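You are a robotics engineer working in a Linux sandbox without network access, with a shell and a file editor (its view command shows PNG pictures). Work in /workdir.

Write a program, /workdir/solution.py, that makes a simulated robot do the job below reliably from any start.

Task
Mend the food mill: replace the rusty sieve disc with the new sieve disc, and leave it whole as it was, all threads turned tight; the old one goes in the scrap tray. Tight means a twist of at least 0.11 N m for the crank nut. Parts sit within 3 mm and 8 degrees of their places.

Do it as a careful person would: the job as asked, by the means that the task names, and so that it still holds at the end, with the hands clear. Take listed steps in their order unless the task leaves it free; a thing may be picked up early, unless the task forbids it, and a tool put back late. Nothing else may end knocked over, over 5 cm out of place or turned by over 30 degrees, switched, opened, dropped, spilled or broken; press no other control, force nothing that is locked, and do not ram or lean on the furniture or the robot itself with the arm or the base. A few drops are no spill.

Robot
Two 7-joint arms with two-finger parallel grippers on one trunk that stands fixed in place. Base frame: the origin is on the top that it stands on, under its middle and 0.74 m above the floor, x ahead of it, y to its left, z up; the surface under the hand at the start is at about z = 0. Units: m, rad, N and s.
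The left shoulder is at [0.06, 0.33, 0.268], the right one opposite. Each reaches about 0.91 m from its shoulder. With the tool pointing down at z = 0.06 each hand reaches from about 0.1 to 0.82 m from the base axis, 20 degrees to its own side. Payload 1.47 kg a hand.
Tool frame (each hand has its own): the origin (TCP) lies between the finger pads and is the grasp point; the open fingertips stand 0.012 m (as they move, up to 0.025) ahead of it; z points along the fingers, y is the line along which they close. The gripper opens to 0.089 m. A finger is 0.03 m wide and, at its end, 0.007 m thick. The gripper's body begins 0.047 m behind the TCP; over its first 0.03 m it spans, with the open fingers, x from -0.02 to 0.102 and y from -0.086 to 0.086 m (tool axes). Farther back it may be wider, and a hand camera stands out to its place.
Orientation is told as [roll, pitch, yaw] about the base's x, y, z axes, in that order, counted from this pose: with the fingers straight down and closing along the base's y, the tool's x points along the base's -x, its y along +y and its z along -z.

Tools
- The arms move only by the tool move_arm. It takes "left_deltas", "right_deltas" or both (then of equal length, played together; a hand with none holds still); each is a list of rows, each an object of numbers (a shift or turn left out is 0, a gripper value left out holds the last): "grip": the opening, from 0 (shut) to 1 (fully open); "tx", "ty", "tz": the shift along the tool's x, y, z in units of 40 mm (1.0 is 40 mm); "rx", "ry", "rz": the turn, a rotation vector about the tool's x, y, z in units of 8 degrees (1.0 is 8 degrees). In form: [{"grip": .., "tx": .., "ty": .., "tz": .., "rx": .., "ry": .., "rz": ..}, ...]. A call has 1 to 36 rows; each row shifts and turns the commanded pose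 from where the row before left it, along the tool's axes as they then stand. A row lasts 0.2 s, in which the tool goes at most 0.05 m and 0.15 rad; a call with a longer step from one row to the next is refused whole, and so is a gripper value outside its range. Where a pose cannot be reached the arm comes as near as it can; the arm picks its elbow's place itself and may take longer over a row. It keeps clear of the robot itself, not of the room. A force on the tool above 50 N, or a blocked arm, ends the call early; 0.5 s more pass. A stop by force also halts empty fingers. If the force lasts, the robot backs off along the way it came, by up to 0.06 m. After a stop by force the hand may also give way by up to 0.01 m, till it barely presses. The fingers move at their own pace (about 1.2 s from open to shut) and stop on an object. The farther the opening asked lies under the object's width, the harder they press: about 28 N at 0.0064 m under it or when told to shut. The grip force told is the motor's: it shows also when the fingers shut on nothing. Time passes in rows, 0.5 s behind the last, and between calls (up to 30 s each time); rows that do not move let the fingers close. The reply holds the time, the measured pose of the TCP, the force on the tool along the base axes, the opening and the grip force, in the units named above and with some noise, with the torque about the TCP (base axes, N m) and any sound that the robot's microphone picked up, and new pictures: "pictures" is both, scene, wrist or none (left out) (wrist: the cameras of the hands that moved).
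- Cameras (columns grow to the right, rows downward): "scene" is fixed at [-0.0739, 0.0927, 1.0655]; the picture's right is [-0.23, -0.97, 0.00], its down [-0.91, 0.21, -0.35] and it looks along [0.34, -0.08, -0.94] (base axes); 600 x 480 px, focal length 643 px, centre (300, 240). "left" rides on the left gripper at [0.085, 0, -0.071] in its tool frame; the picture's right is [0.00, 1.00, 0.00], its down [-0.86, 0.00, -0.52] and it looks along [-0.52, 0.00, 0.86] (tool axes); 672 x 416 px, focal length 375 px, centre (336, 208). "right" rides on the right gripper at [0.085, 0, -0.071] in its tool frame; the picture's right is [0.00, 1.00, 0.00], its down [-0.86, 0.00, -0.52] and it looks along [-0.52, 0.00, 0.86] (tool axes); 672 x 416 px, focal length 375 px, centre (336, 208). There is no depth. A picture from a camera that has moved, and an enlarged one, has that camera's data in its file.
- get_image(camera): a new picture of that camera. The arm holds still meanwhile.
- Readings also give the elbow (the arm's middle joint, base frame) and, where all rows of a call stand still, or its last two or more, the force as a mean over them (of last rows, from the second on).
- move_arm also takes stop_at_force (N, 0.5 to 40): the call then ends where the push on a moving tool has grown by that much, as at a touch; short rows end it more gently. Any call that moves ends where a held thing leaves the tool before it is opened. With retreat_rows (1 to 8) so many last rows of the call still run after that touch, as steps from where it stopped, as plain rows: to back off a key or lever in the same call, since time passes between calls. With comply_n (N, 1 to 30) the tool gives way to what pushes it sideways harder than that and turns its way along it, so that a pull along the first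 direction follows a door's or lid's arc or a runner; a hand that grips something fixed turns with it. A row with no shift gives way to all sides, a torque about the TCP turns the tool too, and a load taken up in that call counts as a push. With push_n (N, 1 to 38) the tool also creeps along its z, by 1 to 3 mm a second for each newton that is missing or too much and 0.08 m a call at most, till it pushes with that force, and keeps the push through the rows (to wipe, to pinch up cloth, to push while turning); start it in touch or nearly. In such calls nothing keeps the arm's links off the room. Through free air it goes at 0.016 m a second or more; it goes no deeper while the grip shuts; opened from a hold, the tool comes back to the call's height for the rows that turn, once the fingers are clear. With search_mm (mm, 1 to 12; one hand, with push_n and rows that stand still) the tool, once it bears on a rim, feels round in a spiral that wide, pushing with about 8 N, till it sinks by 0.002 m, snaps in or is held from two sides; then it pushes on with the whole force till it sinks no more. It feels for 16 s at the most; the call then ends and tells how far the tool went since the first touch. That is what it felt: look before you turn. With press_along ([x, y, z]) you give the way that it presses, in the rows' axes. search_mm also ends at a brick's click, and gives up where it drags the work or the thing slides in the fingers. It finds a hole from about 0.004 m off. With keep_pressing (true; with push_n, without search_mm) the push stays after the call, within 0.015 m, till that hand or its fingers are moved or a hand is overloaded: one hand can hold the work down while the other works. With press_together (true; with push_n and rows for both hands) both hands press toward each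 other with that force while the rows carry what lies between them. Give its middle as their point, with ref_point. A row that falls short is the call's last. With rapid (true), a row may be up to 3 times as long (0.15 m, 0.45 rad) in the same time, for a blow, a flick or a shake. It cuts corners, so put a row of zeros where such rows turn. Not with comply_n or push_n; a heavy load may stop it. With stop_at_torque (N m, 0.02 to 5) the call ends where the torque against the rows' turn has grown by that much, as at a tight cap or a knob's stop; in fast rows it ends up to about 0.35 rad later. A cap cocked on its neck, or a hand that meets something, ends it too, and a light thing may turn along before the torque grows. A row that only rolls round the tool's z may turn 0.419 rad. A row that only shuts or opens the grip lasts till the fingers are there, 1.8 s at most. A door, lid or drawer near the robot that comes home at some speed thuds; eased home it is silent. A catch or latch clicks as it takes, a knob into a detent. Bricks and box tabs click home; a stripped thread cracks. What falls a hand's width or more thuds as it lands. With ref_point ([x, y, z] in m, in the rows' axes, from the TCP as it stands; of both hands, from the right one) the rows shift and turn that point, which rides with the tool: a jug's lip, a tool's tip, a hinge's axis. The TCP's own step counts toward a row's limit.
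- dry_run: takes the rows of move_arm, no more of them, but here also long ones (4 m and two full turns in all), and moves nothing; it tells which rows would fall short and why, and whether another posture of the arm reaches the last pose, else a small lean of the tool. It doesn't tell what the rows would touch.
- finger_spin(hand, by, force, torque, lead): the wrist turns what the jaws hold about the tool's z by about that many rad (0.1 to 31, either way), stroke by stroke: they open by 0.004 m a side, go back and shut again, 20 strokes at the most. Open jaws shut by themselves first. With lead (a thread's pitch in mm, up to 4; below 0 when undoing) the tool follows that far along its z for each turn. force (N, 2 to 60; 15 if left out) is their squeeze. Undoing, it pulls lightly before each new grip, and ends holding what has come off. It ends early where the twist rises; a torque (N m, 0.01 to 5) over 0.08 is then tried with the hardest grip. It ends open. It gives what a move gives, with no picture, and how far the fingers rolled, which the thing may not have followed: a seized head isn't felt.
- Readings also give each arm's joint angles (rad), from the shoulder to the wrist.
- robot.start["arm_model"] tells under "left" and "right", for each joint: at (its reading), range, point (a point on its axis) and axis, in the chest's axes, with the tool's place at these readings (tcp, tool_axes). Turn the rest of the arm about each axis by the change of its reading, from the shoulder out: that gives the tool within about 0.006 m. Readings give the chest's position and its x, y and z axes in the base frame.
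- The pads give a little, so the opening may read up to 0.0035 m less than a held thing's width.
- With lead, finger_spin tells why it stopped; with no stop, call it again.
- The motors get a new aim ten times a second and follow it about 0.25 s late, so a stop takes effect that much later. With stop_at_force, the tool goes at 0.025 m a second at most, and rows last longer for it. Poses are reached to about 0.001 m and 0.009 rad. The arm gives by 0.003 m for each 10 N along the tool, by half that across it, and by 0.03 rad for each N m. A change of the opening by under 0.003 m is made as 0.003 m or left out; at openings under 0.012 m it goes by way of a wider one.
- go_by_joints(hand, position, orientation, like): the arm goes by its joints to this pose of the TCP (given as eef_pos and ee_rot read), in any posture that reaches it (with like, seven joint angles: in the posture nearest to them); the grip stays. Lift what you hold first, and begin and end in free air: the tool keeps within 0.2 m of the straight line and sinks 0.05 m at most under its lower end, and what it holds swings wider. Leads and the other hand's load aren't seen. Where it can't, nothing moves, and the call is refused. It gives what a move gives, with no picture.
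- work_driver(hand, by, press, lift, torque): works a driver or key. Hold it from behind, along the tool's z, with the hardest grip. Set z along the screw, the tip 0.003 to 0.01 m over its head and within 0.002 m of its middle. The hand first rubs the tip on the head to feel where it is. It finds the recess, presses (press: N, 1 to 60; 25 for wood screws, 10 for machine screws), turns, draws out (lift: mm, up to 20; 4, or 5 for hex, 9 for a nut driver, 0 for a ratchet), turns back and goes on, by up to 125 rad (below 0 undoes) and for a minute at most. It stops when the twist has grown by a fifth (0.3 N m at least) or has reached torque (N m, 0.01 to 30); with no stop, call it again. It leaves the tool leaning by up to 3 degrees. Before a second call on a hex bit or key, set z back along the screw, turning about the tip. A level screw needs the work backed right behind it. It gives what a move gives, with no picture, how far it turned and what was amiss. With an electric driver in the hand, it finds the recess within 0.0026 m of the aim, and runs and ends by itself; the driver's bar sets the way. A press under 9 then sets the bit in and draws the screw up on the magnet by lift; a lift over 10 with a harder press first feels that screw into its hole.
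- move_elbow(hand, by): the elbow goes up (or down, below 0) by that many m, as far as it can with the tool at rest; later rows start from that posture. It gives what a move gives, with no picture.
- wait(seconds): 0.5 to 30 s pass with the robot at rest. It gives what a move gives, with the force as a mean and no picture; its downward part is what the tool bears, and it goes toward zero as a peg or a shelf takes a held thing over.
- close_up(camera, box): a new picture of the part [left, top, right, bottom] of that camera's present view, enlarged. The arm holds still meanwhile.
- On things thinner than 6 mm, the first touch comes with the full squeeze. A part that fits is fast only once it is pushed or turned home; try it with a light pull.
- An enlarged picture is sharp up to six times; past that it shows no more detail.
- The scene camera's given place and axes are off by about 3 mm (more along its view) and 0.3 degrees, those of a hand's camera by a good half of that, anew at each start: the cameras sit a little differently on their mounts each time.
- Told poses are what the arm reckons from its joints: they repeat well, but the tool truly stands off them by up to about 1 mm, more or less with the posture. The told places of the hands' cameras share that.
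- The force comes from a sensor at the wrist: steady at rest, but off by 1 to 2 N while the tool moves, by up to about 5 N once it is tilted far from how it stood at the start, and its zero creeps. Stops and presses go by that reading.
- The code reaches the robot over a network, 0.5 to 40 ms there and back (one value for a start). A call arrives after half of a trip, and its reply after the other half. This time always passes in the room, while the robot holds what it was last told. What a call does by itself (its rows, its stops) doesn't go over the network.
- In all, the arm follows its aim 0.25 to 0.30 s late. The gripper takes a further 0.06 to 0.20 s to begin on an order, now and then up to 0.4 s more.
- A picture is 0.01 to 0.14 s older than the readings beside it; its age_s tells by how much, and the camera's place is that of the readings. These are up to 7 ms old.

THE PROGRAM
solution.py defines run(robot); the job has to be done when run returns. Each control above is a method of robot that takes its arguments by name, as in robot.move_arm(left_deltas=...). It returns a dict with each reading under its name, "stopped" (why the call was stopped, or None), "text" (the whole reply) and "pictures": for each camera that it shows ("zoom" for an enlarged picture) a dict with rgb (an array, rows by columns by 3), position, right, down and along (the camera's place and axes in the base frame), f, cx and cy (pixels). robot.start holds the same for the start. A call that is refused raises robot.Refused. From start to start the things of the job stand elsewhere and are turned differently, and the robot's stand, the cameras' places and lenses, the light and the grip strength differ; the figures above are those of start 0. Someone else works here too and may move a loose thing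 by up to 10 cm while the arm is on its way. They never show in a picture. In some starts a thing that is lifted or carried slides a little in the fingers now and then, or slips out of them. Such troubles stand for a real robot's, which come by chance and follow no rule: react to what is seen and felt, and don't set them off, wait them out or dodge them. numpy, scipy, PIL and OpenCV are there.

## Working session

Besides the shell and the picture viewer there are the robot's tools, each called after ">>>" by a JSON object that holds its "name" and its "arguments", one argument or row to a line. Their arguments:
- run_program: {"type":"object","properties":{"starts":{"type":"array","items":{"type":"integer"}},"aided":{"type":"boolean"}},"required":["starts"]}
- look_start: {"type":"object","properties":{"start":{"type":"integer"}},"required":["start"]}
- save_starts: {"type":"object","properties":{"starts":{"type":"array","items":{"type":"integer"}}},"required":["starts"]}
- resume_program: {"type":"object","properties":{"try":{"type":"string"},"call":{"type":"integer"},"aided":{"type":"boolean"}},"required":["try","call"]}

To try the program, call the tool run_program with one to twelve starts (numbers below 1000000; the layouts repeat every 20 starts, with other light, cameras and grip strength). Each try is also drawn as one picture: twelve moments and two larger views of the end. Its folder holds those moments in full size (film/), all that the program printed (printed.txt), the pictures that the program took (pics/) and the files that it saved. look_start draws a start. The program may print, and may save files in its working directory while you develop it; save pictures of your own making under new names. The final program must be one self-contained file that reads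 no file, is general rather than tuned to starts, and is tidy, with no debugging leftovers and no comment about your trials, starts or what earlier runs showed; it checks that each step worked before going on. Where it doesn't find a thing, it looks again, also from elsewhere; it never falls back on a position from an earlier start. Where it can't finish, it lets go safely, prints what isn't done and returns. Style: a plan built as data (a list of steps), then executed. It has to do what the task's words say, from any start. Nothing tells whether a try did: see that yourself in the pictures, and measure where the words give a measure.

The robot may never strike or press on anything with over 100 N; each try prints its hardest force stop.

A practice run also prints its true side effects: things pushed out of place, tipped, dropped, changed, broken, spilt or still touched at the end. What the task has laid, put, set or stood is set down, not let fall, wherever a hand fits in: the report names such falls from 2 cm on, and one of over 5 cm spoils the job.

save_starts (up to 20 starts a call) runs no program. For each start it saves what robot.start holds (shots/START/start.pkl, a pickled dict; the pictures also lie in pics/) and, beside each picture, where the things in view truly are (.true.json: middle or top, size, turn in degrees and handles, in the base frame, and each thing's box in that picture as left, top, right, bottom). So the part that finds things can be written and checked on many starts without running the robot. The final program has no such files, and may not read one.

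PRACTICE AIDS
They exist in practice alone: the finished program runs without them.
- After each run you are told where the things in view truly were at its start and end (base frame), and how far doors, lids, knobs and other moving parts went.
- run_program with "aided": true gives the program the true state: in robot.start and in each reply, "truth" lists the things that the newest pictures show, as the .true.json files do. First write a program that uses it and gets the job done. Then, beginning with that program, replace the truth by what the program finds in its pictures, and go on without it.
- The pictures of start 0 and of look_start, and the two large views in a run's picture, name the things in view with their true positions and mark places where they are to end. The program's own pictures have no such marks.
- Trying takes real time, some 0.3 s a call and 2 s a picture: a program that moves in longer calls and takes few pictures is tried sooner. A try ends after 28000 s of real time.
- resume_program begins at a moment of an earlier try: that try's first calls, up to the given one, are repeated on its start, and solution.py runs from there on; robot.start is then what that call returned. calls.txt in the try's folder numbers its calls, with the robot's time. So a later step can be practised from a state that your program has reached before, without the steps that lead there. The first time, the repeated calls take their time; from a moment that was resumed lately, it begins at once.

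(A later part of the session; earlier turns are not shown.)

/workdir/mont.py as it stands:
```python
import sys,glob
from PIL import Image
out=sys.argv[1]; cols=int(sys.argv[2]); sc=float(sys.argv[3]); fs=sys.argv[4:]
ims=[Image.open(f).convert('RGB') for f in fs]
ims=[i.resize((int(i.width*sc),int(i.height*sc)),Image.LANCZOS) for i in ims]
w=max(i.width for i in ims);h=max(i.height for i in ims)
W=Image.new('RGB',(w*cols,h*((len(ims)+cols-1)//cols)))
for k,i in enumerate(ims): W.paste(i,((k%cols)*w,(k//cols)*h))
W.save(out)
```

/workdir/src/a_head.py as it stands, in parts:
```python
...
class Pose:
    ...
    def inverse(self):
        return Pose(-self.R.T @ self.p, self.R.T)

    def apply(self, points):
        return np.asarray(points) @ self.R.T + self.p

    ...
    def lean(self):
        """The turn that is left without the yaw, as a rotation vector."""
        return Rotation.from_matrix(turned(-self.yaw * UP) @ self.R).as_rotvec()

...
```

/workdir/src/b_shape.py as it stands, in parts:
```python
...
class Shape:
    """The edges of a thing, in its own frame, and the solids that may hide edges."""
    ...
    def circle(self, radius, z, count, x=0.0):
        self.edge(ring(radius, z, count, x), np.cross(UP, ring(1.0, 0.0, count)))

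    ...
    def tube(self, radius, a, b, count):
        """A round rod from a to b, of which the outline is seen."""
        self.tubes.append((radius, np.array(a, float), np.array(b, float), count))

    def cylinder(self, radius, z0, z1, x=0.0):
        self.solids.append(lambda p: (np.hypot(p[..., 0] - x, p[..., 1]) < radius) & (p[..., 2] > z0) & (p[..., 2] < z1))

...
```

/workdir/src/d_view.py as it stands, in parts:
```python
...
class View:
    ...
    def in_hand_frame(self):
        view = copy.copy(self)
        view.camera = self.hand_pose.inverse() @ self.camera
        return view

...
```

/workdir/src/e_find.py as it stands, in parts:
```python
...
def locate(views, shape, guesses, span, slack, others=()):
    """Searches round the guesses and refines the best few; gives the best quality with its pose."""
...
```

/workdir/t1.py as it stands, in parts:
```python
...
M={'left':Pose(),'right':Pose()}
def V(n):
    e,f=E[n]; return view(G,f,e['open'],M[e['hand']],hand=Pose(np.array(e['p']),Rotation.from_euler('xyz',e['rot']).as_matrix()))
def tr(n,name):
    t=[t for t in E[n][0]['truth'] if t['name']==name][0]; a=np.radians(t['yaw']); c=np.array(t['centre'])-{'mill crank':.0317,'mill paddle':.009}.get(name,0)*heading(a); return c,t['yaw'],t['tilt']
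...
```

View /workdir/a.png

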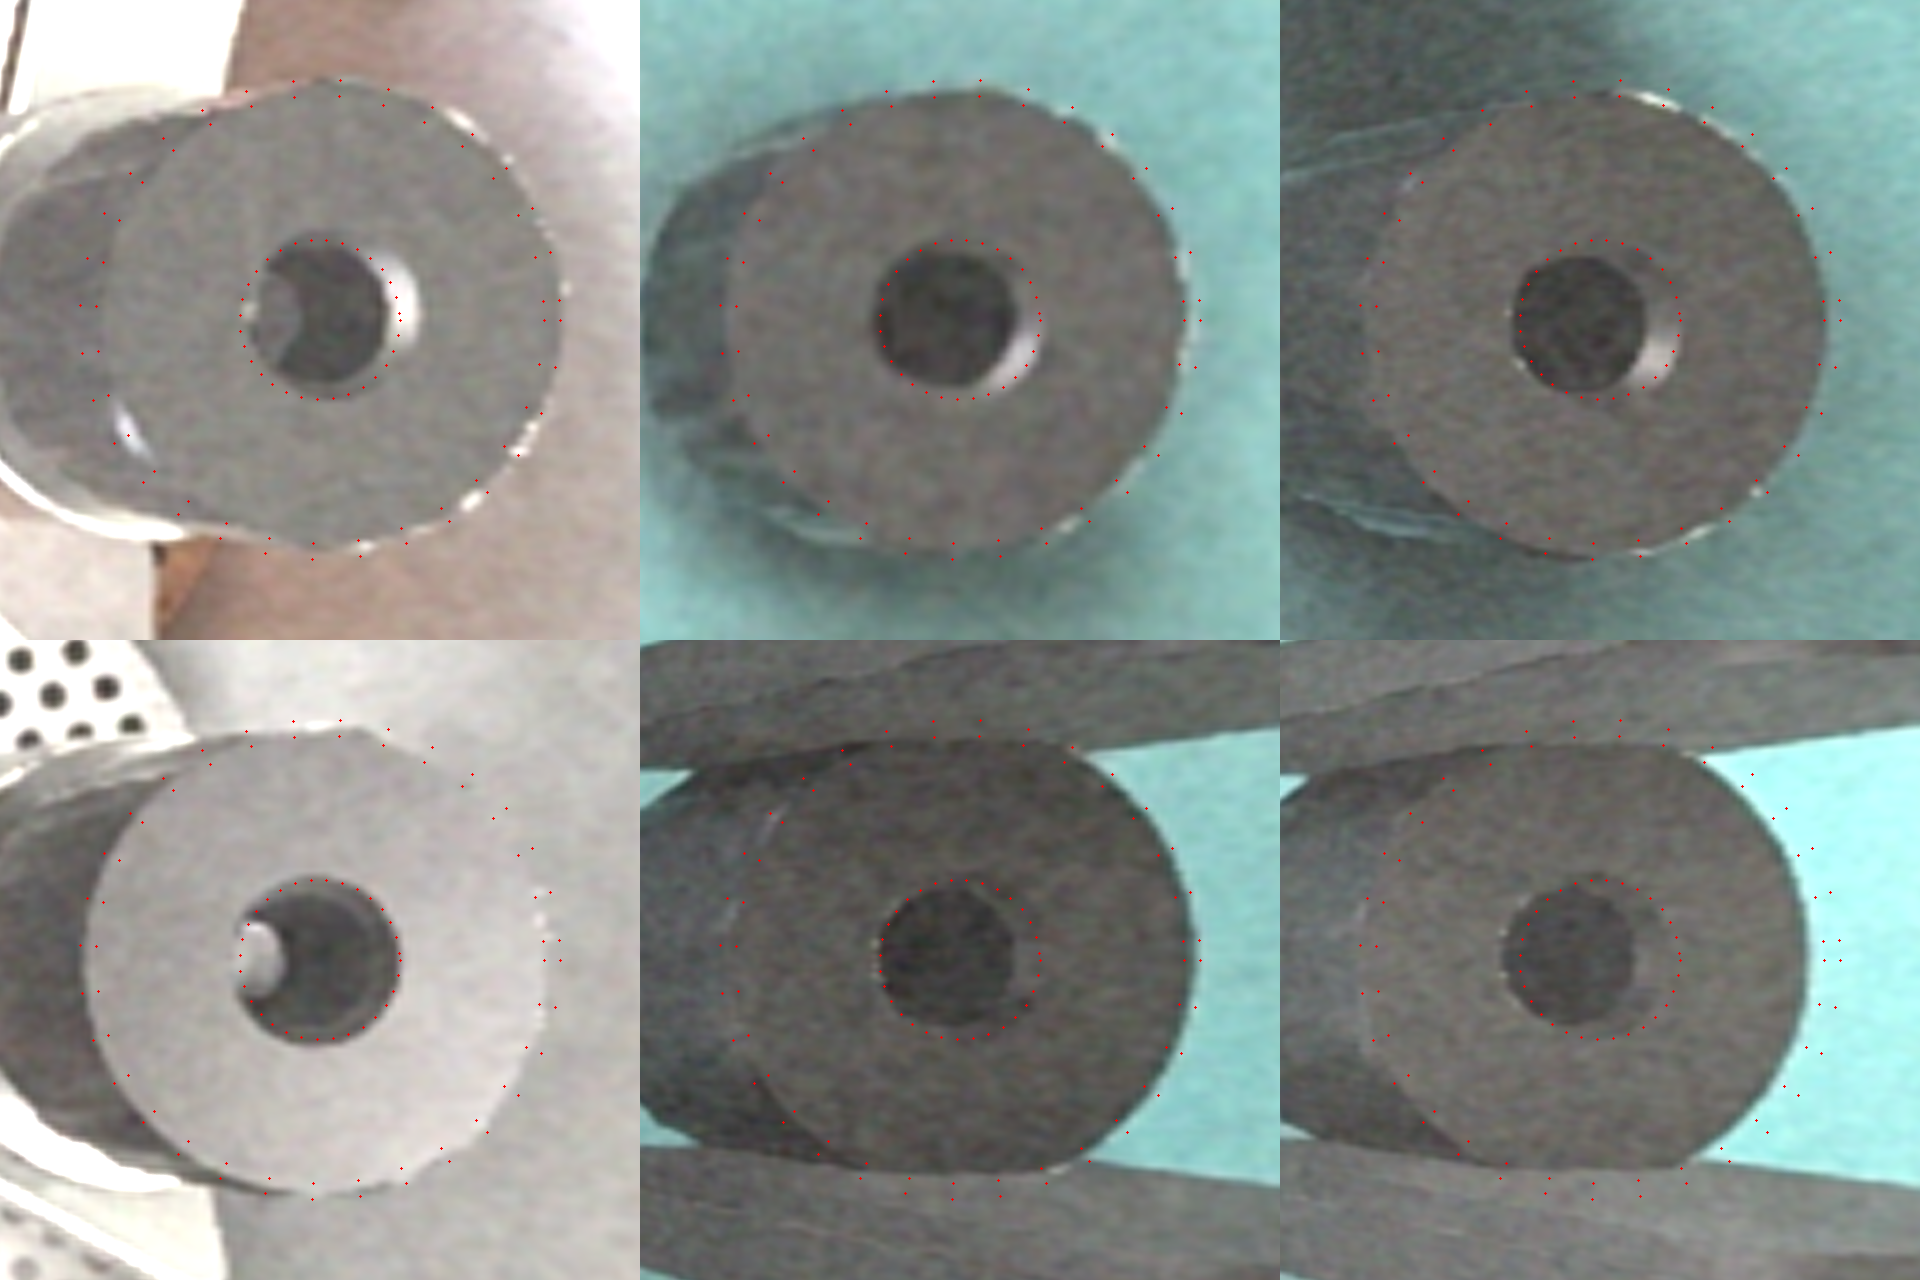

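```bash
cd /workdir; for d in runs/012_start19 runs/012_start3; do echo $d; cut -c1-230 $d/printed.txt; tail -22 $d/calls.txt | tr '\n' ';'; done
```

```text
runs/012_start19
open 19.8 [ 0.1911 -0.0959  0.136 ] yaw 20.3 F [0.0, 0.2, 0.0] Tq [-0.03, 0.02, 0.0] o 0.0499 j7 -2.421 [0.212, -0.048, 0.059] y-103.0|[0.192, -0.096, 0.117] y-103.0|[0.185, -0.128, 0.11] y-103.0
shut 21.2 [ 0.1913 -0.0964  0.1359] yaw 20.2 F [0.9, -2.4, 0.2] Tq [-0.06, -0.02, -0.01] o 0.0293 j7 -2.419 [0.212, -0.048, 0.059] y-103.0|[0.192, -0.096, 0.117] y-103.0|[0.184, -0.128, 0.111] y-103.0
undo 22.4 [ 0.1916 -0.0961  0.1359] yaw 23.7 F [1.3, -3.1, 0.6] Tq [-0.02, 0.01, -0.2] o 0.0293 j7 -2.471 [0.212, -0.048, 0.059] y-103.0|[0.192, -0.096, 0.117] y-100.0|[0.185, -0.127, 0.111] y-102.0
undo 23.6 [ 0.1916 -0.0962  0.136 ] yaw 27.7 F [0.0, -0.3, 0.0] Tq [0.0, 0.01, -0.19] o 0.0293 j7 -2.532 [0.212, -0.048, 0.059] y-103.0|[0.192, -0.096, 0.117] y-96.0|[0.185, -0.127, 0.111] y-102.0
undo 24.9 [ 0.1916 -0.0962  0.136 ] yaw 32.0 F [0.1, -0.1, 0.2] Tq [-0.01, 0.02, -0.14] o 0.0293 j7 -2.599 [0.212, -0.048, 0.059] y-103.0|[0.192, -0.096, 0.117] y-91.0|[0.185, -0.127, 0.11] y-102.0
undo 26.1 [ 0.1916 -0.0962  0.136 ] yaw 35.9 F [0.0, -0.1, 0.2] Tq [-0.01, 0.01, -0.1] o 0.0293 j7 -2.658 [0.212, -0.048, 0.059] y-103.0|[0.192, -0.096, 0.117] y-88.0|[0.185, -0.127, 0.11] y-102.0
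undo 27.2 [ 0.1918 -0.0962  0.1359] yaw 39.8 F [0.2, 0.0, 0.2] Tq [-0.02, 0.01, -0.08] o 0.0293 j7 -2.719 [0.212, -0.048, 0.059] y-103.0|[0.192, -0.096, 0.117] y-84.0|[0.185, -0.128, 0.11] y-102.0
undo 28.4 [ 0.1918 -0.0961  0.1359] yaw 44.0 F [-0.1, -0.3, 0.1] Tq [0.0, -0.03, -0.05] o 0.0293 j7 -2.784 [0.212, -0.048, 0.059] y-103.0|[0.192, -0.096, 0.117] y-79.0|[0.185, -0.128, 0.11] y-101.0
undo 29.6 [ 0.1918 -0.0961  0.1359] yaw 48.0 F [0.2, -3.1, 1.3] Tq [0.02, 0.04, -0.02] o 0.0293 j7 -2.845 [0.212, -0.048, 0.059] y-103.0|[0.192, -0.096, 0.117] y-76.0|[0.185, -0.128, 0.11] y-101.0
undo 31.1 [ 0.1919 -0.0962  0.1359] yaw 52.2 F [0.2, -2.9, 1.6] Tq [-0.08, -0.01, 0.01] o 0.0293 j7 -2.909 [0.212, -0.048, 0.059] y-103.0|[0.192, -0.096, 0.117] y-71.0|[0.185, -0.128, 0.11] y-101.0
do 32.2 [ 0.1918 -0.0961  0.1359] yaw 48.2 F [0.0, -2.7, 1.2] Tq [-0.04, 0.01, 0.03] o 0.0293 j7 -2.848 [0.212, -0.048, 0.059] y-103.0|[0.192, -0.096, 0.117] y-75.0|[0.185, -0.127, 0.11] y-102.0
do 33.4 [ 0.1918 -0.0961  0.1359] yaw 44.2 F [0.0, 0.0, 0.1] Tq [-0.01, 0.0, 0.05] o 0.0293 j7 -2.786 [0.212, -0.048, 0.059] y-103.0|[0.192, -0.096, 0.117] y-79.0|[0.185, -0.127, 0.11] y-103.0
do 34.6 [ 0.1918 -0.0961  0.1359] yaw 40.4 F [0.0, 0.0, 0.0] Tq [0.0, 0.01, 0.08] o 0.0293 j7 -2.728 [0.212, -0.048, 0.059] y-103.0|[0.192, -0.096, 0.117] y-83.0|[0.185, -0.127, 0.11] y-104.0
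do 35.8 [ 0.1918 -0.0961  0.1359] yaw 36.2 F [0.1, 0.3, 0.0] Tq [-0.02, 0.04, 0.09] o 0.0293 j7 -2.665 [0.212, -0.048, 0.059] y-103.0|[0.192, -0.096, 0.117] y-87.0|[0.185, -0.127, 0.11] y-104.0
do 37.0 [ 0.1918 -0.0961  0.1359] yaw 32.3 F [-0.1, 0.1, 0.3] Tq [-0.02, 0.0, 0.06] o 0.0293 j7 -2.606 [0.212, -0.048, 0.059] y-103.0|[0.192, -0.096, 0.117] y-89.0|[0.185, -0.127, 0.11] y-104.0
do 38.2 [ 0.1918 -0.0961  0.1359] yaw 28.1 F [-0.1, 0.7, 0.1] Tq [-0.07, -0.01, -0.03] o 0.0283 j7 -2.541 [0.212, -0.048, 0.059] y-103.0|[0.192, -0.096, 0.117] y-89.0|[0.185, -0.127, 0.11] y-104.0
do 39.4 [ 0.1917 -0.096   0.1359] yaw 24.3 F [0.0, 0.2, 0.0] Tq [0.0, 0.03, 0.11] o 0.0281 j7 -2.482 [0.212, -0.048, 0.059] y-103.0|[0.192, -0.096, 0.117] y-90.0|[0.185, -0.127, 0.11] y-104.0
do 40.6 [ 0.1917 -0.096   0.1359] yaw 20.4 F [-0.1, 0.2, 0.0] Tq [-0.01, -0.01, 0.13] o 0.0281 j7 -2.421 [0.212, -0.048, 0.059] y-103.0|[0.192, -0.096, 0.117] y-94.0|[0.185, -0.127, 0.11] y-104.0
do 41.8 [ 0.1917 -0.0959  0.1359] yaw 16.6 F [0.1, 0.2, 0.1] Tq [-0.04, 0.0, 0.16] o 0.0281 j7 -2.361 [0.212, -0.048, 0.059] y-103.0|[0.192, -0.096, 0.117] y-97.0|[0.185, -0.127, 0.111] y-104.0
do 43.0 [ 0.1917 -0.0959  0.1359] yaw 12.6 F [0.1, 0.2, 0.1] Tq [-0.01, 0.02, 0.21] o 0.0281 j7 -2.3 [0.212, -0.048, 0.059] y-103.0|[0.192, -0.096, 0.117] y-101.0|[0.185, -0.127, 0.111] y-104.0
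do 44.2 [ 0.1916 -0.0958  0.1359] yaw 9.0 F [-0.4, 0.2, 0.1] Tq [0.0, -0.03, 0.37] o 0.0276 j7 -2.244 [0.212, -0.048, 0.059] y-104.0|[0.192, -0.096, 0.117] y-104.0|[0.184, -0.127, 0.111] y-105.0
back 45.4 [ 0.1916 -0.0959  0.1359] yaw 9.0 F [0.0, -0.1, 0.2] Tq [0.03, 0.01, 0.07] o 0.0276 j7 -2.244 [0.212, -0.048, 0.059] y-104.0|[0.192, -0.096, 0.117] y-104.0|[0.184, -0.127, 0.111] y-105.0
back 46.6 [ 0.1916 -0.0959  0.1359] yaw 9.7 F [-0.2, -0.1, 0.1] Tq [0.02, 0.01, -0.19] o 0.0276 j7 -2.255 [0.212, -0.048, 0.059] y-104.0|[0.192, -0.096, 0.117] y-103.0|[0.184, -0.127, 0.111] y-105.0
back 47.8 [ 0.1916 -0.0959  0.1359] yaw 10.9 F [-0.2, -0.1, 0.2] Tq [0.01, -0.01, -0.17] o 0.0276 j7 -2.274 [0.212, -0.048, 0.059] y-104.0|[0.192, -0.096, 0.117] y-102.0|[0.184, -0.127, 0.111] y-104.0
stroke 50.0 [ 0.19   -0.0956  0.1364] yaw 121.0 F [1.3, -3.2, -0.5] Tq [0.06, 0.1, -0.01] o 0.0276 j7 -3.067 [0.198, -0.044, 0.059] y-90.0|[0.19, -0.095, 0.117] y8.0|[0.19, -0.127, 0.11] y-88.0
regrip 55.6 [ 0.1901 -0.0944  0.1372] yaw -142.7 F [0.2, 0.0, 0.0] Tq [-0.01, 0.02, -0.02] o 0.0288 j7 1.117 [0.198, -0.044, 0.059] y-90.0|[0.19, -0.095, 0.117] y8.0|[0.19, -0.127, 0.11] y-88.0
stroke 58.9 [ 0.1907 -0.0955  0.1384] yaw 120.8 F [1.3, -3.7, 1.1] Tq [0.03, 0.04, -0.01] o 0.0281 j7 -3.063 [0.198, -0.044, 0.059] y-89.0|[0.191, -0.096, 0.118] y-83.0|[0.191, -0.128, 0.109] y-88.0
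regrip 64.5 [ 0.1905 -0.096   0.1385] yaw -143.1 F [1.8, -2.2, 0.5] Tq [-0.07, 0.01, -0.01] o 0.0288 j7 1.112 [0.198, -0.044, 0.059] y-89.0|[0.191, -0.096, 0.118] y-83.0|[0.191, -0.128, 0.109] y-88.0
stroke 67.8 [ 0.1905 -0.0961  0.1397] yaw 120.6 F [2.2, -1.4, 0.2] Tq [0.04, 0.12, 0.02] o 0.0281 j7 -3.061 [0.198, -0.045, 0.059] y-88.0|[0.191, -0.097, 0.119] y-173.0|[0.191, -0.129, 0.109] y-88.0
regrip 73.3 [ 0.1909 -0.0961  0.1397] yaw -142.9 F [2.5, -3.2, 0.4] Tq [-0.06, 0.0, 0.01] o 0.0288 j7 1.098 [0.198, -0.045, 0.059] y-89.0|[0.191, -0.096, 0.119] y-173.0|[0.191, -0.129, 0.109] y-88.0
regrip 79.7 [ 0.1899 -0.0946  0.1397] yaw 121.0 F [0.2, 0.2, -0.1] Tq [0.01, 0.04, 0.01] o 0.0281 j7 -3.067 [0.198, -0.045, 0.059] y-89.0|[0.191, -0.096, 0.119] y-172.0|[0.191, -0.129, 0.109] y-88.0
   STOP 46 move_arm 84.2 stopped in row 12 (right hand): the torque grew by the amount asked; the commanded pose is now the measured one
stroke 84.2 [ 0.1884 -0.0963  0.1391] yaw -111.2 F [2.0, -3.5, 1.0] Tq [-0.01, -0.05, -0.02] o 0.0281 j7 0.616 [0.197, -0.043, 0.059] y-90.0|[0.189, -0.095, 0.118] y-44.0|[0.188, -0.127, 0.109] y-91.0
end 84.2 [ 0.1884 -0.0963  0.1391] yaw -111.2 F [2.0, -3.5, 1.0] Tq [-0.01, -0.05, -0.02] o 0.0281 j7 0.616 [0.197, -0.043, 0.059] y-90.0|[0.189, -0.095, 0.118] y-44.0|[0.188, -0.127, 0.109] y-91.0
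26 45.4 s move_arm;27 46.6 s move_arm;28 47.8 s move_arm;29 47.9 s get_image;30 50.0 s move_arm;31 51.2 s move_arm;32 54.2 s move_arm;33 55.6 s move_arm;34 58.9 s move_arm;35 60.1 s move_arm;36 63.1 s move_arm;37 64.5 s move_arm;38 67.8 s move_arm;39 69.0 s move_arm;40 72.0 s move_arm;41 73.3 s move_arm;42 73.4 s get_image;43 75.0 s move_arm;44 78.3 s move_arm;45 79.7 s move_arm;46 84.2 s move_arm;47 84.3 s get_image;runs/012_start3
open 10.0 [ 0.223  -0.0891  0.1363] yaw 15.7 F [-0.4, 0.1, 0.5] Tq [-0.02, -0.05, 0.0] o 0.05 j7 -2.154 [0.247, -0.044, 0.059] y-110.0|[0.222, -0.089, 0.117] y-110.0|[0.211, -0.119, 0.11] y-110.0
shut 11.4 [ 0.2229 -0.0889  0.1364] yaw 15.7 F [-0.6, 0.5, 0.5] Tq [0.01, -0.06, -0.01] o 0.0295 j7 -2.152 [0.247, -0.044, 0.059] y-110.0|[0.222, -0.089, 0.117] y-110.0|[0.211, -0.119, 0.111] y-110.0
undo 12.5 [ 0.2229 -0.0888  0.1364] yaw 19.5 F [-0.6, 0.2, 0.3] Tq [0.0, -0.04, -0.18] o 0.0295 j7 -2.211 [0.247, -0.044, 0.059] y-110.0|[0.222, -0.089, 0.117] y-106.0|[0.211, -0.119, 0.111] y-109.0
undo 13.7 [ 0.2229 -0.0888  0.1365] yaw 23.6 F [-0.6, 0.1, 0.5] Tq [0.03, -0.03, -0.17] o 0.0295 j7 -2.274 [0.247, -0.044, 0.059] y-110.0|[0.222, -0.089, 0.117] y-102.0|[0.211, -0.119, 0.111] y-109.0
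undo 14.8 [ 0.2229 -0.0887  0.1365] yaw 27.7 F [-0.4, 0.1, 0.3] Tq [-0.02, -0.05, -0.14] o 0.0295 j7 -2.339 [0.247, -0.044, 0.059] y-110.0|[0.222, -0.089, 0.117] y-98.0|[0.211, -0.119, 0.11] y-109.0
undo 15.9 [ 0.2229 -0.0887  0.1365] yaw 31.8 F [-0.4, 0.1, 0.2] Tq [0.02, 0.0, -0.09] o 0.0295 j7 -2.402 [0.247, -0.044, 0.059] y-110.0|[0.222, -0.089, 0.117] y-94.0|[0.211, -0.119, 0.11] y-109.0
undo 17.1 [ 0.2228 -0.0886  0.1365] yaw 35.8 F [-0.2, -0.3, 0.7] Tq [0.07, 0.0, -0.08] o 0.0295 j7 -2.464 [0.247, -0.044, 0.059] y-110.0|[0.222, -0.089, 0.117] y-90.0|[0.211, -0.119, 0.11] y-109.0
undo 18.2 [ 0.2228 -0.0886  0.1365] yaw 39.8 F [-0.2, 0.0, 0.4] Tq [0.03, -0.04, -0.05] o 0.0295 j7 -2.525 [0.247, -0.044, 0.059] y-110.0|[0.222, -0.089, 0.117] y-86.0|[0.211, -0.119, 0.11] y-109.0
undo 19.3 [ 0.2226 -0.0887  0.1364] yaw 44.0 F [-0.5, -0.1, 0.4] Tq [0.05, -0.03, -0.01] o 0.0295 j7 -2.592 [0.247, -0.044, 0.059] y-110.0|[0.222, -0.089, 0.117] y-82.0|[0.212, -0.119, 0.11] y-108.0
undo 20.5 [ 0.2225 -0.0887  0.1364] yaw 47.7 F [-0.2, -0.1, 0.4] Tq [0.03, 0.01, 0.0] o 0.0295 j7 -2.649 [0.247, -0.044, 0.059] y-110.0|[0.222, -0.089, 0.117] y-78.0|[0.212, -0.119, 0.11] y-108.0
do 21.6 [ 0.2226 -0.0887  0.1364] yaw 43.9 F [-0.1, 0.1, 0.5] Tq [-0.03, -0.03, 0.01] o 0.0295 j7 -2.592 [0.247, -0.044, 0.059] y-110.0|[0.222, -0.089, 0.117] y-82.0|[0.211, -0.119, 0.11] y-109.0
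do 22.7 [ 0.2226 -0.0888  0.1364] yaw 39.9 F [-0.3, -0.1, 0.5] Tq [-0.01, -0.07, 0.04] o 0.0295 j7 -2.531 [0.247, -0.044, 0.059] y-110.0|[0.222, -0.089, 0.117] y-86.0|[0.211, -0.119, 0.11] y-110.0
do 23.9 [ 0.2226 -0.0888  0.1364] yaw 36.0 F [-0.1, 0.0, 0.3] Tq [-0.04, -0.03, 0.08] o 0.0295 j7 -2.471 [0.247, -0.044, 0.059] y-110.0|[0.222, -0.089, 0.117] y-90.0|[0.211, -0.119, 0.11] y-111.0
do 25.0 [ 0.2226 -0.0889  0.1364] yaw 32.1 F [0.0, -0.3, 0.6] Tq [0.0, -0.05, 0.11] o 0.0295 j7 -2.412 [0.247, -0.044, 0.059] y-110.0|[0.222, -0.089, 0.117] y-94.0|[0.211, -0.119, 0.11] y-111.0
do 26.1 [ 0.2227 -0.0889  0.1364] yaw 28.3 F [0.0, -0.7, 0.4] Tq [0.07, -0.01, 0.12] o 0.0295 j7 -2.354 [0.247, -0.044, 0.059] y-110.0|[0.222, -0.089, 0.117] y-97.0|[0.211, -0.119, 0.11] y-111.0
do 27.3 [ 0.2227 -0.089   0.1364] yaw 24.5 F [0.6, -0.6, 0.3] Tq [0.06, 0.06, 0.13] o 0.0295 j7 -2.297 [0.247, -0.044, 0.059] y-110.0|[0.222, -0.089, 0.117] y-101.0|[0.211, -0.119, 0.111] y-111.0
do 28.4 [ 0.2227 -0.089   0.1363] yaw 20.1 F [0.3, -0.4, 0.6] Tq [0.05, 0.01, 0.15] o 0.0295 j7 -2.232 [0.247, -0.044, 0.059] y-110.0|[0.222, -0.089, 0.117] y-105.0|[0.211, -0.119, 0.111] y-111.0
do 29.6 [ 0.2224 -0.0891  0.1363] yaw 16.2 F [-1.9, -2.1, 1.7] Tq [-0.02, 0.02, 0.11] o 0.0293 j7 -2.171 [0.247, -0.044, 0.059] y-110.0|[0.222, -0.089, 0.117] y-106.0|[0.211, -0.119, 0.111] y-111.0
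do 30.7 [ 0.2225 -0.0892  0.1364] yaw 12.2 F [-0.6, -0.2, 0.6] Tq [-0.05, 0.01, 0.05] o 0.0288 j7 -2.11 [0.247, -0.044, 0.059] y-110.0|[0.222, -0.089, 0.117] y-106.0|[0.211, -0.119, 0.111] y-111.0
do 31.8 [ 0.2226 -0.0892  0.1364] yaw 8.3 F [0.0, 0.0, 0.2] Tq [-0.02, -0.03, 0.12] o 0.028 j7 -2.037 [0.247, -0.044, 0.059] y-110.0|[0.222, -0.089, 0.117] y-106.0|[0.211, -0.119, 0.111] y-111.0
do 33.0 [ 0.2226 -0.0892  0.1364] yaw 4.2 F [0.4, -0.3, 0.1] Tq [0.05, 0.01, 0.12] o 0.028 j7 -1.976 [0.247, -0.044, 0.059] y-110.0|[0.222, -0.089, 0.117] y-110.0|[0.211, -0.119, 0.111] y-111.0
do 34.1 [ 0.2221 -0.0892  0.1365] yaw 0.4 F [-1.7, -0.3, 0.6] Tq [0.02, -0.02, 0.32] o 0.0275 j7 -1.916 [0.249, -0.045, 0.059] y-112.0|[0.222, -0.089, 0.117] y-112.0|[0.209, -0.119, 0.111] y-113.0
back 35.2 [ 0.2223 -0.089   0.1365] yaw 0.8 F [-2.1, -2.0, 1.1] Tq [0.0, 0.01, -0.12] o 0.0275 j7 -1.922 [0.249, -0.044, 0.059] y-112.0|[0.222, -0.089, 0.117] y-112.0|[0.209, -0.118, 0.111] y-113.0
back 36.4 [ 0.2224 -0.0891  0.1365] yaw 1.6 F [-0.3, 0.3, 0.0] Tq [-0.03, 0.01, -0.19] o 0.0275 j7 -1.934 [0.249, -0.044, 0.059] y-112.0|[0.222, -0.089, 0.117] y-111.0|[0.209, -0.118, 0.111] y-113.0
back 37.5 [ 0.2224 -0.0891  0.1365] yaw 2.6 F [-0.3, 0.0, 0.3] Tq [0.01, -0.01, -0.18] o 0.0275 j7 -1.95 [0.249, -0.044, 0.059] y-112.0|[0.222, -0.089, 0.117] y-110.0|[0.21, -0.119, 0.111] y-113.0
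stroke 39.7 [ 0.2217 -0.0888  0.1369] yaw 115.2 F [0.5, -4.5, 1.3] Tq [0.08, 0.04, -0.02] o 0.0275 j7 -3.063 [0.246, -0.043, 0.059] y-108.0|[0.222, -0.089, 0.117] y2.0|[0.213, -0.12, 0.11] y-106.0
regrip 45.5 [ 0.2227 -0.0892  0.1373] yaw -148.8 F [1.7, -2.5, 0.5] Tq [-0.01, -0.08, -0.01] o 0.0288 j7 1.213 [0.246, -0.043, 0.059] y-108.0|[0.222, -0.089, 0.117] y3.0|[0.213, -0.12, 0.11] y-106.0
stroke 48.9 [ 0.2223 -0.0896  0.1383] yaw 115.3 F [-0.1, -3.4, 0.9] Tq [-0.04, 0.0, -0.01] o 0.0285 j7 -3.067 [0.245, -0.042, 0.059] y-107.0|[0.222, -0.089, 0.118] y-92.0|[0.213, -0.12, 0.109] y-105.0
regrip 54.1 [ 0.2225 -0.0886  0.1381] yaw -148.8 F [-0.2, -0.1, 0.3] Tq [-0.03, -0.04, -0.02] o 0.0293 j7 1.204 [0.245, -0.042, 0.059] y-107.0|[0.222, -0.089, 0.118] y-92.0|[0.213, -0.12, 0.109] y-105.0
stroke 57.4 [ 0.2222 -0.089   0.1394] yaw 115.1 F [0.4, -3.7, 0.5] Tq [-0.02, -0.04, -0.01] o 0.0293 j7 -3.065 [0.244, -0.041, 0.059] y-106.0|[0.222, -0.089, 0.119] y173.0|[0.212, -0.12, 0.109] y-105.0
regrip 62.8 [ 0.2223 -0.0888  0.1401] yaw -148.4 F [-0.7, 0.4, 0.2] Tq [0.02, -0.03, 0.0] o 0.0295 j7 1.183 [0.244, -0.041, 0.059] y-106.0|[0.222, -0.089, 0.119] y173.0|[0.213, -0.12, 0.109] y-105.0
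regrip 68.7 [ 0.2218 -0.0889  0.1399] yaw 115.1 F [-0.4, 0.9, 0.3] Tq [-0.05, -0.02, 0.0] o 0.0293 j7 -3.061 [0.244, -0.041, 0.059] y-106.0|[0.222, -0.089, 0.119] y173.0|[0.212, -0.12, 0.109] y-105.0
stroke 73.7 [ 0.2222 -0.0884  0.1389] yaw -148.7 F [-0.1, 0.0, 0.3] Tq [-0.01, -0.04, 0.01] o 0.028 j7 1.192 [0.244, -0.041, 0.059] y-106.0|[0.222, -0.089, 0.118] y-83.0|[0.212, -0.119, 0.109] y-109.0
regrip 79.4 [ 0.2219 -0.0891  0.1381] yaw 115.1 F [-1.4, -0.6, 0.2] Tq [-0.02, -0.02, 0.02] o 0.0285 j7 -3.067 [0.244, -0.041, 0.059] y-106.0|[0.222, -0.089, 0.118] y-83.0|[0.212, -0.119, 0.109] y-109.0
stroke 82.7 [ 0.2223 -0.0882  0.1372] yaw -148.5 F [-0.3, 0.0, 0.1] Tq [-0.08, -0.04, 0.01] o 0.028 j7 1.197 [0.244, -0.041, 0.059] y-106.0|[0.222, -0.088, 0.117] y11.0|[0.212, -0.118, 0.11] y-110.0
regrip 88.3 [ 0.2222 -0.0888  0.1375] yaw 114.9 F [-0.1, -0.1, 0.2] Tq [0.04, 0.0, 0.0] o 0.0293 j7 -3.063 [0.244, -0.041, 0.059] y-106.0|[0.222, -0.088, 0.117] y11.0|[0.212, -0.118, 0.11] y-110.0
   STOP 54 move_arm 90.4 stopped in row 6 (right hand): the torque grew by the amount asked; the commanded pose is now the measured one
stroke 90.4 [ 0.2217 -0.0878  0.1371] yaw 13.4 F [1.0, 0.0, 0.7] Tq [-0.04, 0.01, -0.14] o 0.0275 j7 -1.421 [0.244, -0.041, 0.059] y-106.0|[0.222, -0.088, 0.117] y-99.0|[0.211, -0.117, 0.11] y-111.0
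end 90.4 [ 0.2217 -0.0878  0.1371] yaw 13.4 F [1.0, 0.0, 0.7] Tq [-0.04, 0.01, -0.14] o 0.0275 j7 -1.421 [0.244, -0.041, 0.059] y-106.0|[0.222, -0.088, 0.117] y-99.0|[0.211, -0.117, 0.11] y-111.0
34 48.9 s move_arm;35 49.8 s move_arm;36 52.7 s move_arm;37 54.1 s move_arm;38 57.4 s move_arm;39 58.5 s move_arm;40 61.4 s move_arm;41 62.8 s move_arm;42 62.8 s get_image;43 64.1 s move_arm;44 67.4 s move_arm;45 68.7 s move_arm;46 73.7 s move_arm;47 74.6 s move_arm;48 78.0 s move_arm;49 79.4 s move_arm;50 82.7 s move_arm;51 83.8 s move_arm;52 87.2 s move_arm;53 88.3 s move_arm;54 90.4 s move_arm;55 90.4 s get_image;
```

```bash
cd /workdir; python3 mont.py a.png 2 1 $(ls runs/011_start2/pics/*.png | sed -n 4,7p); python3 -c "
import pickle
d=pickle.load(open('shots/0/start.pkl','rb')); print(d.keys()); print(d['text'][:1500] if 'text' in d else '')"
```

```text
dict_keys(['stopped', 'text', 't', 'left_eef_pos', 'left_ee_rot', 'left_force', 'left_wrist_torque', 'left_opening', 'left_finger_force', 'left_joint angles', 'left_elbow', 'right_eef_pos', 'right_ee_rot', 'right_force', 'right_wrist_torque', 'right_opening', 'right_finger_force', 'right_joint angles', 'right_elbow', 'chest position', 'chest axes', 'pictures', 'arm_model'])
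t: 0.0
left_eef_pos: [0.3812, 0.0893, 0.3408]
left_ee_rot: [-0.002, 0.0, 0.001]
left_force: [0.0, 0.0, 0.0]
left_wrist_torque: [0.0, 0.0, 0.0]
left_opening: 0.0888
left_finger_force: 0.0
left_joint angles: [0.84, -0.265, -0.168, 1.99, -0.044, 1.414, -2.456]
left_elbow: [0.048, 0.3561, 0.5641]
right_eef_pos: [0.3773, -0.2691, 0.3494]
right_ee_rot: [0.0, -0.002, 0.0]
right_force: [0.0, 0.0, 0.0]
right_wrist_torque: [0.0, 0.0, 0.0]
right_opening: 0.0888
right_finger_force: 0.0
right_joint angles: [1.278, -0.789, -0.696, 2.15, -0.475, 1.639, -2.431]
right_elbow: [0.0411, -0.5109, 0.503]
chest position: [-0.0001, 0.0, 0.2681]
chest axes: [[1.0, 0.0004, 0.0], [-0.0004, 1.0, 0.0], [0.0, 0.0, 1.0]]
```

View /workdir/a.png

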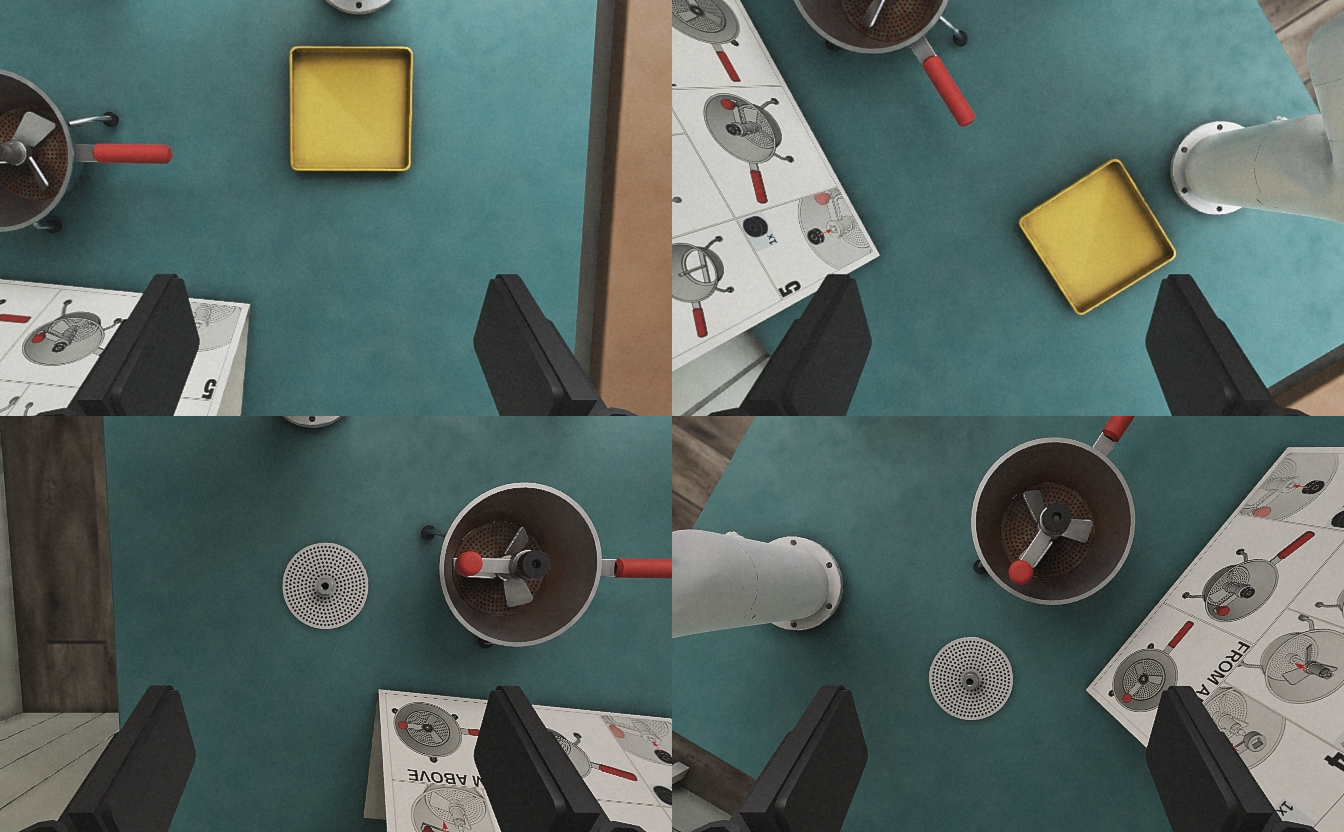

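```bash
cd /workdir; cat > t2.py <<'E'
from t1 import *
for h in ('left','right'):
    p,R=pickle.load(open(f'm2{h}.pkl','rb')); M[h]=Pose(p,R)
def nut(rt,rb,zb,hole):
    shape = Shape((0, 0, 0.0085))
    shape.circle(rt, 0.017, 40)
    shape.circle(rb, zb, 24)
    for r,z in hole: shape.circle(r,z, 12)
    shape.tube(0.0146, (0, 0, 0.001), (0, 0, 0.017), 5)
    shape.cylinder(0.0132, 0.0003, 0.0167)
    return shape
for args in ((.0144,.0135,0,[(.0052,.017)]),(.0144,.0135,0,[]),(.0144,.0135,0,[(.0042,.016)]),(.0142,.0135,0,[(.0042,.016)]),(.0144,.0144,0,[(.0042,.016)]),(.0142,.013,0,[(.0042,.016)]),(.0142,.0125,0,[(.0042,.016)])):
    sh=nut(*args); print(args)
    for n in (23,26,158,161,164,166,168):
        v=V(n).in_hand_frame(); c,y,tl=tr(n,'crank nut'); t=V(n).hand_pose.inverse().apply(c+[-.001,-.0005,-.0085])
        out=[]
        for sl in ((0.003, 0.0003, 0.003, 0.006, 0.06, 0),(0.003, 0.0003, 0.003, 0.006, 0.01, 0)):
            s,p=locate([v],sh,[Pose(t)],(.004,0,.004),sl); out+=[round(s,2),(p.p*1e3).round(1),np.degrees(p.lean[1]).round(1)]
        print('  ',n,(t*1e3).round(1),*out)
E
python3 t2.py
```

```text
(0.0144, 0.0135, 0, [(0.0052, 0.017)])
   23 [  0.8   0.5 -26.4] 0.56 [  6.3   0.2 -30.6] -1.7 0.51 [  5.8   0.3 -30.3] -0.0
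   26 [  2.1   0.1 -25.6] 0.58 [  6.5   0.1 -30. ] -1.7 0.52 [  6.    0.1 -29.7] -0.1
   158 [  1.1  -0.8 -27.2] 0.4 [  0.2  -0.9 -27.2] 0.1 0.4 [  0.3  -0.9 -27.3] 0.0
   161 [  1.2   0.2 -27.9] 0.57 [  5.1   0.1 -30.8] -2.3 0.46 [  4.8   0.1 -30.6] -0.1
   164 [  0.5  -0.6 -28. ] 0.55 [  5.3  -0.5 -31.4] -2.3 0.47 [  4.3  -0.5 -30.7] -0.1
   166 [  0.5  -0.3 -27.3] 0.47 [  3.7  -0.2 -30.2] -2.0 0.39 [  2.8  -0.2 -29.6] -0.1
   168 [  0.8  -0.4 -27.3] 0.45 [  0.4  -0.3 -27.5] 0.0 0.45 [  0.3  -0.3 -27.4] 0.0
(0.0144, 0.0135, 0, [])
   23 [  0.8   0.5 -26.4] 0.56 [  6.    0.3 -30.3] -0.9 0.54 [  5.8   0.4 -30.2] -0.0
   26 [  2.1   0.1 -25.6] 0.64 [  6.5   0.1 -30. ] -1.6 0.58 [  6.4   0.1 -30. ] 0.0
   158 [  1.1  -0.8 -27.2] 0.41 [  0.3  -0.9 -27.3] 0.0 0.41 [  0.3  -0.9 -27.3] 0.0
   161 [  1.2   0.2 -27.9] 0.63 [  5.4   0.1 -31. ] -2.1 0.55 [  5.2   0.1 -30.9] -0.0
   164 [  0.5  -0.6 -28. ] 0.58 [  4.8  -0.5 -31. ] -1.9 0.52 [  4.5  -0.6 -30.8] -0.0
   166 [  0.5  -0.3 -27.3] 0.49 [  4.7  -0.2 -31. ] -0.8 0.48 [  4.5  -0.2 -30.9] -0.0
   168 [  0.8  -0.4 -27.3] 0.51 [ -2.6  -0.4 -25. ] 1.7 0.47 [ -2.3  -0.4 -25.2] 0.0
(0.0144, 0.0135, 0, [(0.0042, 0.016)])
   23 [  0.8   0.5 -26.4] 0.48 [  6.1   0.3 -30.5] -1.4 0.47 [  5.7   0.4 -30.2] -0.0
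   26 [  2.1   0.1 -25.6] 0.59 [  4.9   0.  -28.7] -1.1 0.57 [  3.7   0.  -27.9] -0.1
   158 [  1.1  -0.8 -27.2] 0.47 [  0.2  -0.9 -27.2] 0.1 0.47 [  0.2  -0.9 -27.2] 0.0
   161 [  1.2   0.2 -27.9] 0.55 [  3.2   0.1 -29.2] -1.3 0.54 [  1.9   0.1 -28.3] -0.1
   164 [  0.5  -0.6 -28. ] 0.53 [  4.6  -0.5 -30.8] -2.0 0.44 [  3.5  -0.5 -30.1] -0.1
   166 [  0.5  -0.3 -27.3] 0.49 [  4.3  -0.2 -30.7] -2.4 0.37 [  2.9  -0.2 -29.7] -0.1
   168 [  0.8  -0.4 -27.3] 0.46 [  0.3  -0.3 -27.4] -0.0 0.47 [  0.2  -0.3 -27.3] 0.0
(0.0142, 0.0135, 0, [(0.0042, 0.016)])
   23 [  0.8   0.5 -26.4] 0.44 [  6.    0.4 -30.2] -1.7 0.42 [  5.6   0.4 -30. ] -0.0
   26 [  2.1   0.1 -25.6] 0.61 [  5.9   0.1 -29.4] -2.2 0.53 [  5.7   0.1 -29.3] -0.1
   158 [  1.1  -0.8 -27.2] 0.49 [ -0.4  -0.8 -26.5] -0.3 0.49 [ -0.5  -0.8 -26.4] -0.1
   161 [  1.2   0.2 -27.9] 0.57 [  4.4   0.1 -30. ] -2.8 0.47 [  4.3   0.1 -30. ] -0.1
   164 [  0.5  -0.6 -28. ] 0.52 [  4.5  -0.5 -30.6] -2.6 0.44 [  4.2  -0.6 -30.4] -0.0
   166 [  0.5  -0.3 -27.3] 0.53 [ -2.5  -0.1 -25.1] 1.0 0.47 [ -1.6  -0.1 -25.8] 0.1
   168 [  0.8  -0.4 -27.3] 0.49 [ -0.3  -0.3 -26.7] -0.4 0.49 [ -0.5  -0.3 -26.5] -0.1
(0.0144, 0.0144, 0, [(0.0042, 0.016)])
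   23 [  0.8   0.5 -26.4] 0.36 [  5.6   0.4 -30.1] -1.0 0.34 [  5.1   0.4 -29.7] -0.0
   26 [  2.1   0.1 -25.6] 0.54 [  4.6   0.  -28.5] -1.0 0.53 [  3.7   0.  -27.9] -0.1
   158 [  1.1  -0.8 -27.2] 0.45 [  0.7  -0.9 -27.5] -0.3 0.45 [  0.5  -0.9 -27.4] -0.0
   161 [  1.2   0.2 -27.9] 0.53 [  4.8   0.1 -30.5] -2.3 0.41 [  5.    0.1 -30.8] -0.0
   164 [  0.5  -0.6 -28. ] 0.44 [  5.9  -0.5 -31.9] 0.1 0.45 [  6.1  -0.5 -32.1] 0.0
   166 [  0.5  -0.3 -27.3] 0.53 [ -0.   -0.1 -27.2] 0.2 0.52 [  0.   -0.1 -27.3] 0.0
   168 [  0.8  -0.4 -27.3] 0.53 [ -0.4  -0.3 -26.8] 0.4 0.52 [  0.   -0.3 -27.2] 0.0
(0.0142, 0.013, 0, [(0.0042, 0.016)])
   23 [  0.8   0.5 -26.4] 0.48 [  4.7   0.3 -29.2] -1.0 0.47 [  4.4   0.4 -29. ] -0.1
   26 [  2.1   0.1 -25.6] 0.62 [  4.1   0.  -27.9] -1.3 0.58 [  2.6   0.  -26.8] -0.1
   158 [  1.1  -0.8 -27.2] 0.49 [ -0.7  -0.8 -26.3] -0.1 0.49 [ -0.7  -0.8 -26.3] -0.0
   161 [  1.2   0.2 -27.9] 0.62 [  2.5   0.1 -28.5] -1.7 0.56 [  0.7   0.1 -27.1] -0.1
   164 [  0.5  -0.6 -28. ] 0.56 [  3.4  -0.5 -29.7] -2.1 0.47 [  2.   -0.5 -28.7] -0.1
   166 [  0.5  -0.3 -27.3] 0.49 [ -0.2  -0.1 -26.9] -0.4 0.5 [ -0.6  -0.1 -26.6] -0.0
   168 [  0.8  -0.4 -27.3] 0.5 [  0.9  -0.3 -27.6] -1.0 0.49 [ -0.4  -0.3 -26.7] -0.1
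(0.0142, 0.0125, 0, [(0.0042, 0.016)])
   23 [  0.8   0.5 -26.4] 0.44 [  3.8   0.4 -28.5] -0.9 0.43 [  3.5   0.4 -28.3] -0.0
   26 [  2.1   0.1 -25.6] 0.64 [  2.9   0.  -27. ] -0.6 0.64 [  2.2   0.  -26.5] -0.0
   158 [  1.1  -0.8 -27.2] 0.55 [ -0.4  -0.8 -26.5] -0.3 0.54 [ -0.5  -0.8 -26.4] -0.0
   161 [  1.2   0.2 -27.9] 0.63 [  1.1   0.1 -27.4] -0.7 0.63 [  0.4   0.1 -26.9] -0.1
   164 [  0.5  -0.6 -28. ] 0.55 [ -0.2  -0.4 -26.7] -0.3 0.55 [ -0.5  -0.4 -26.5] -0.0
   166 [  0.5  -0.3 -27.3] 0.61 [  1.   -0.1 -27.8] -1.1 0.61 [ -0.1  -0.1 -27.1] -0.1
   168 [  0.8  -0.4 -27.3] 0.6 [ -0.5  -0.3 -26.6] -0.2 0.6 [ -0.7  -0.3 -26.4] -0.0
```

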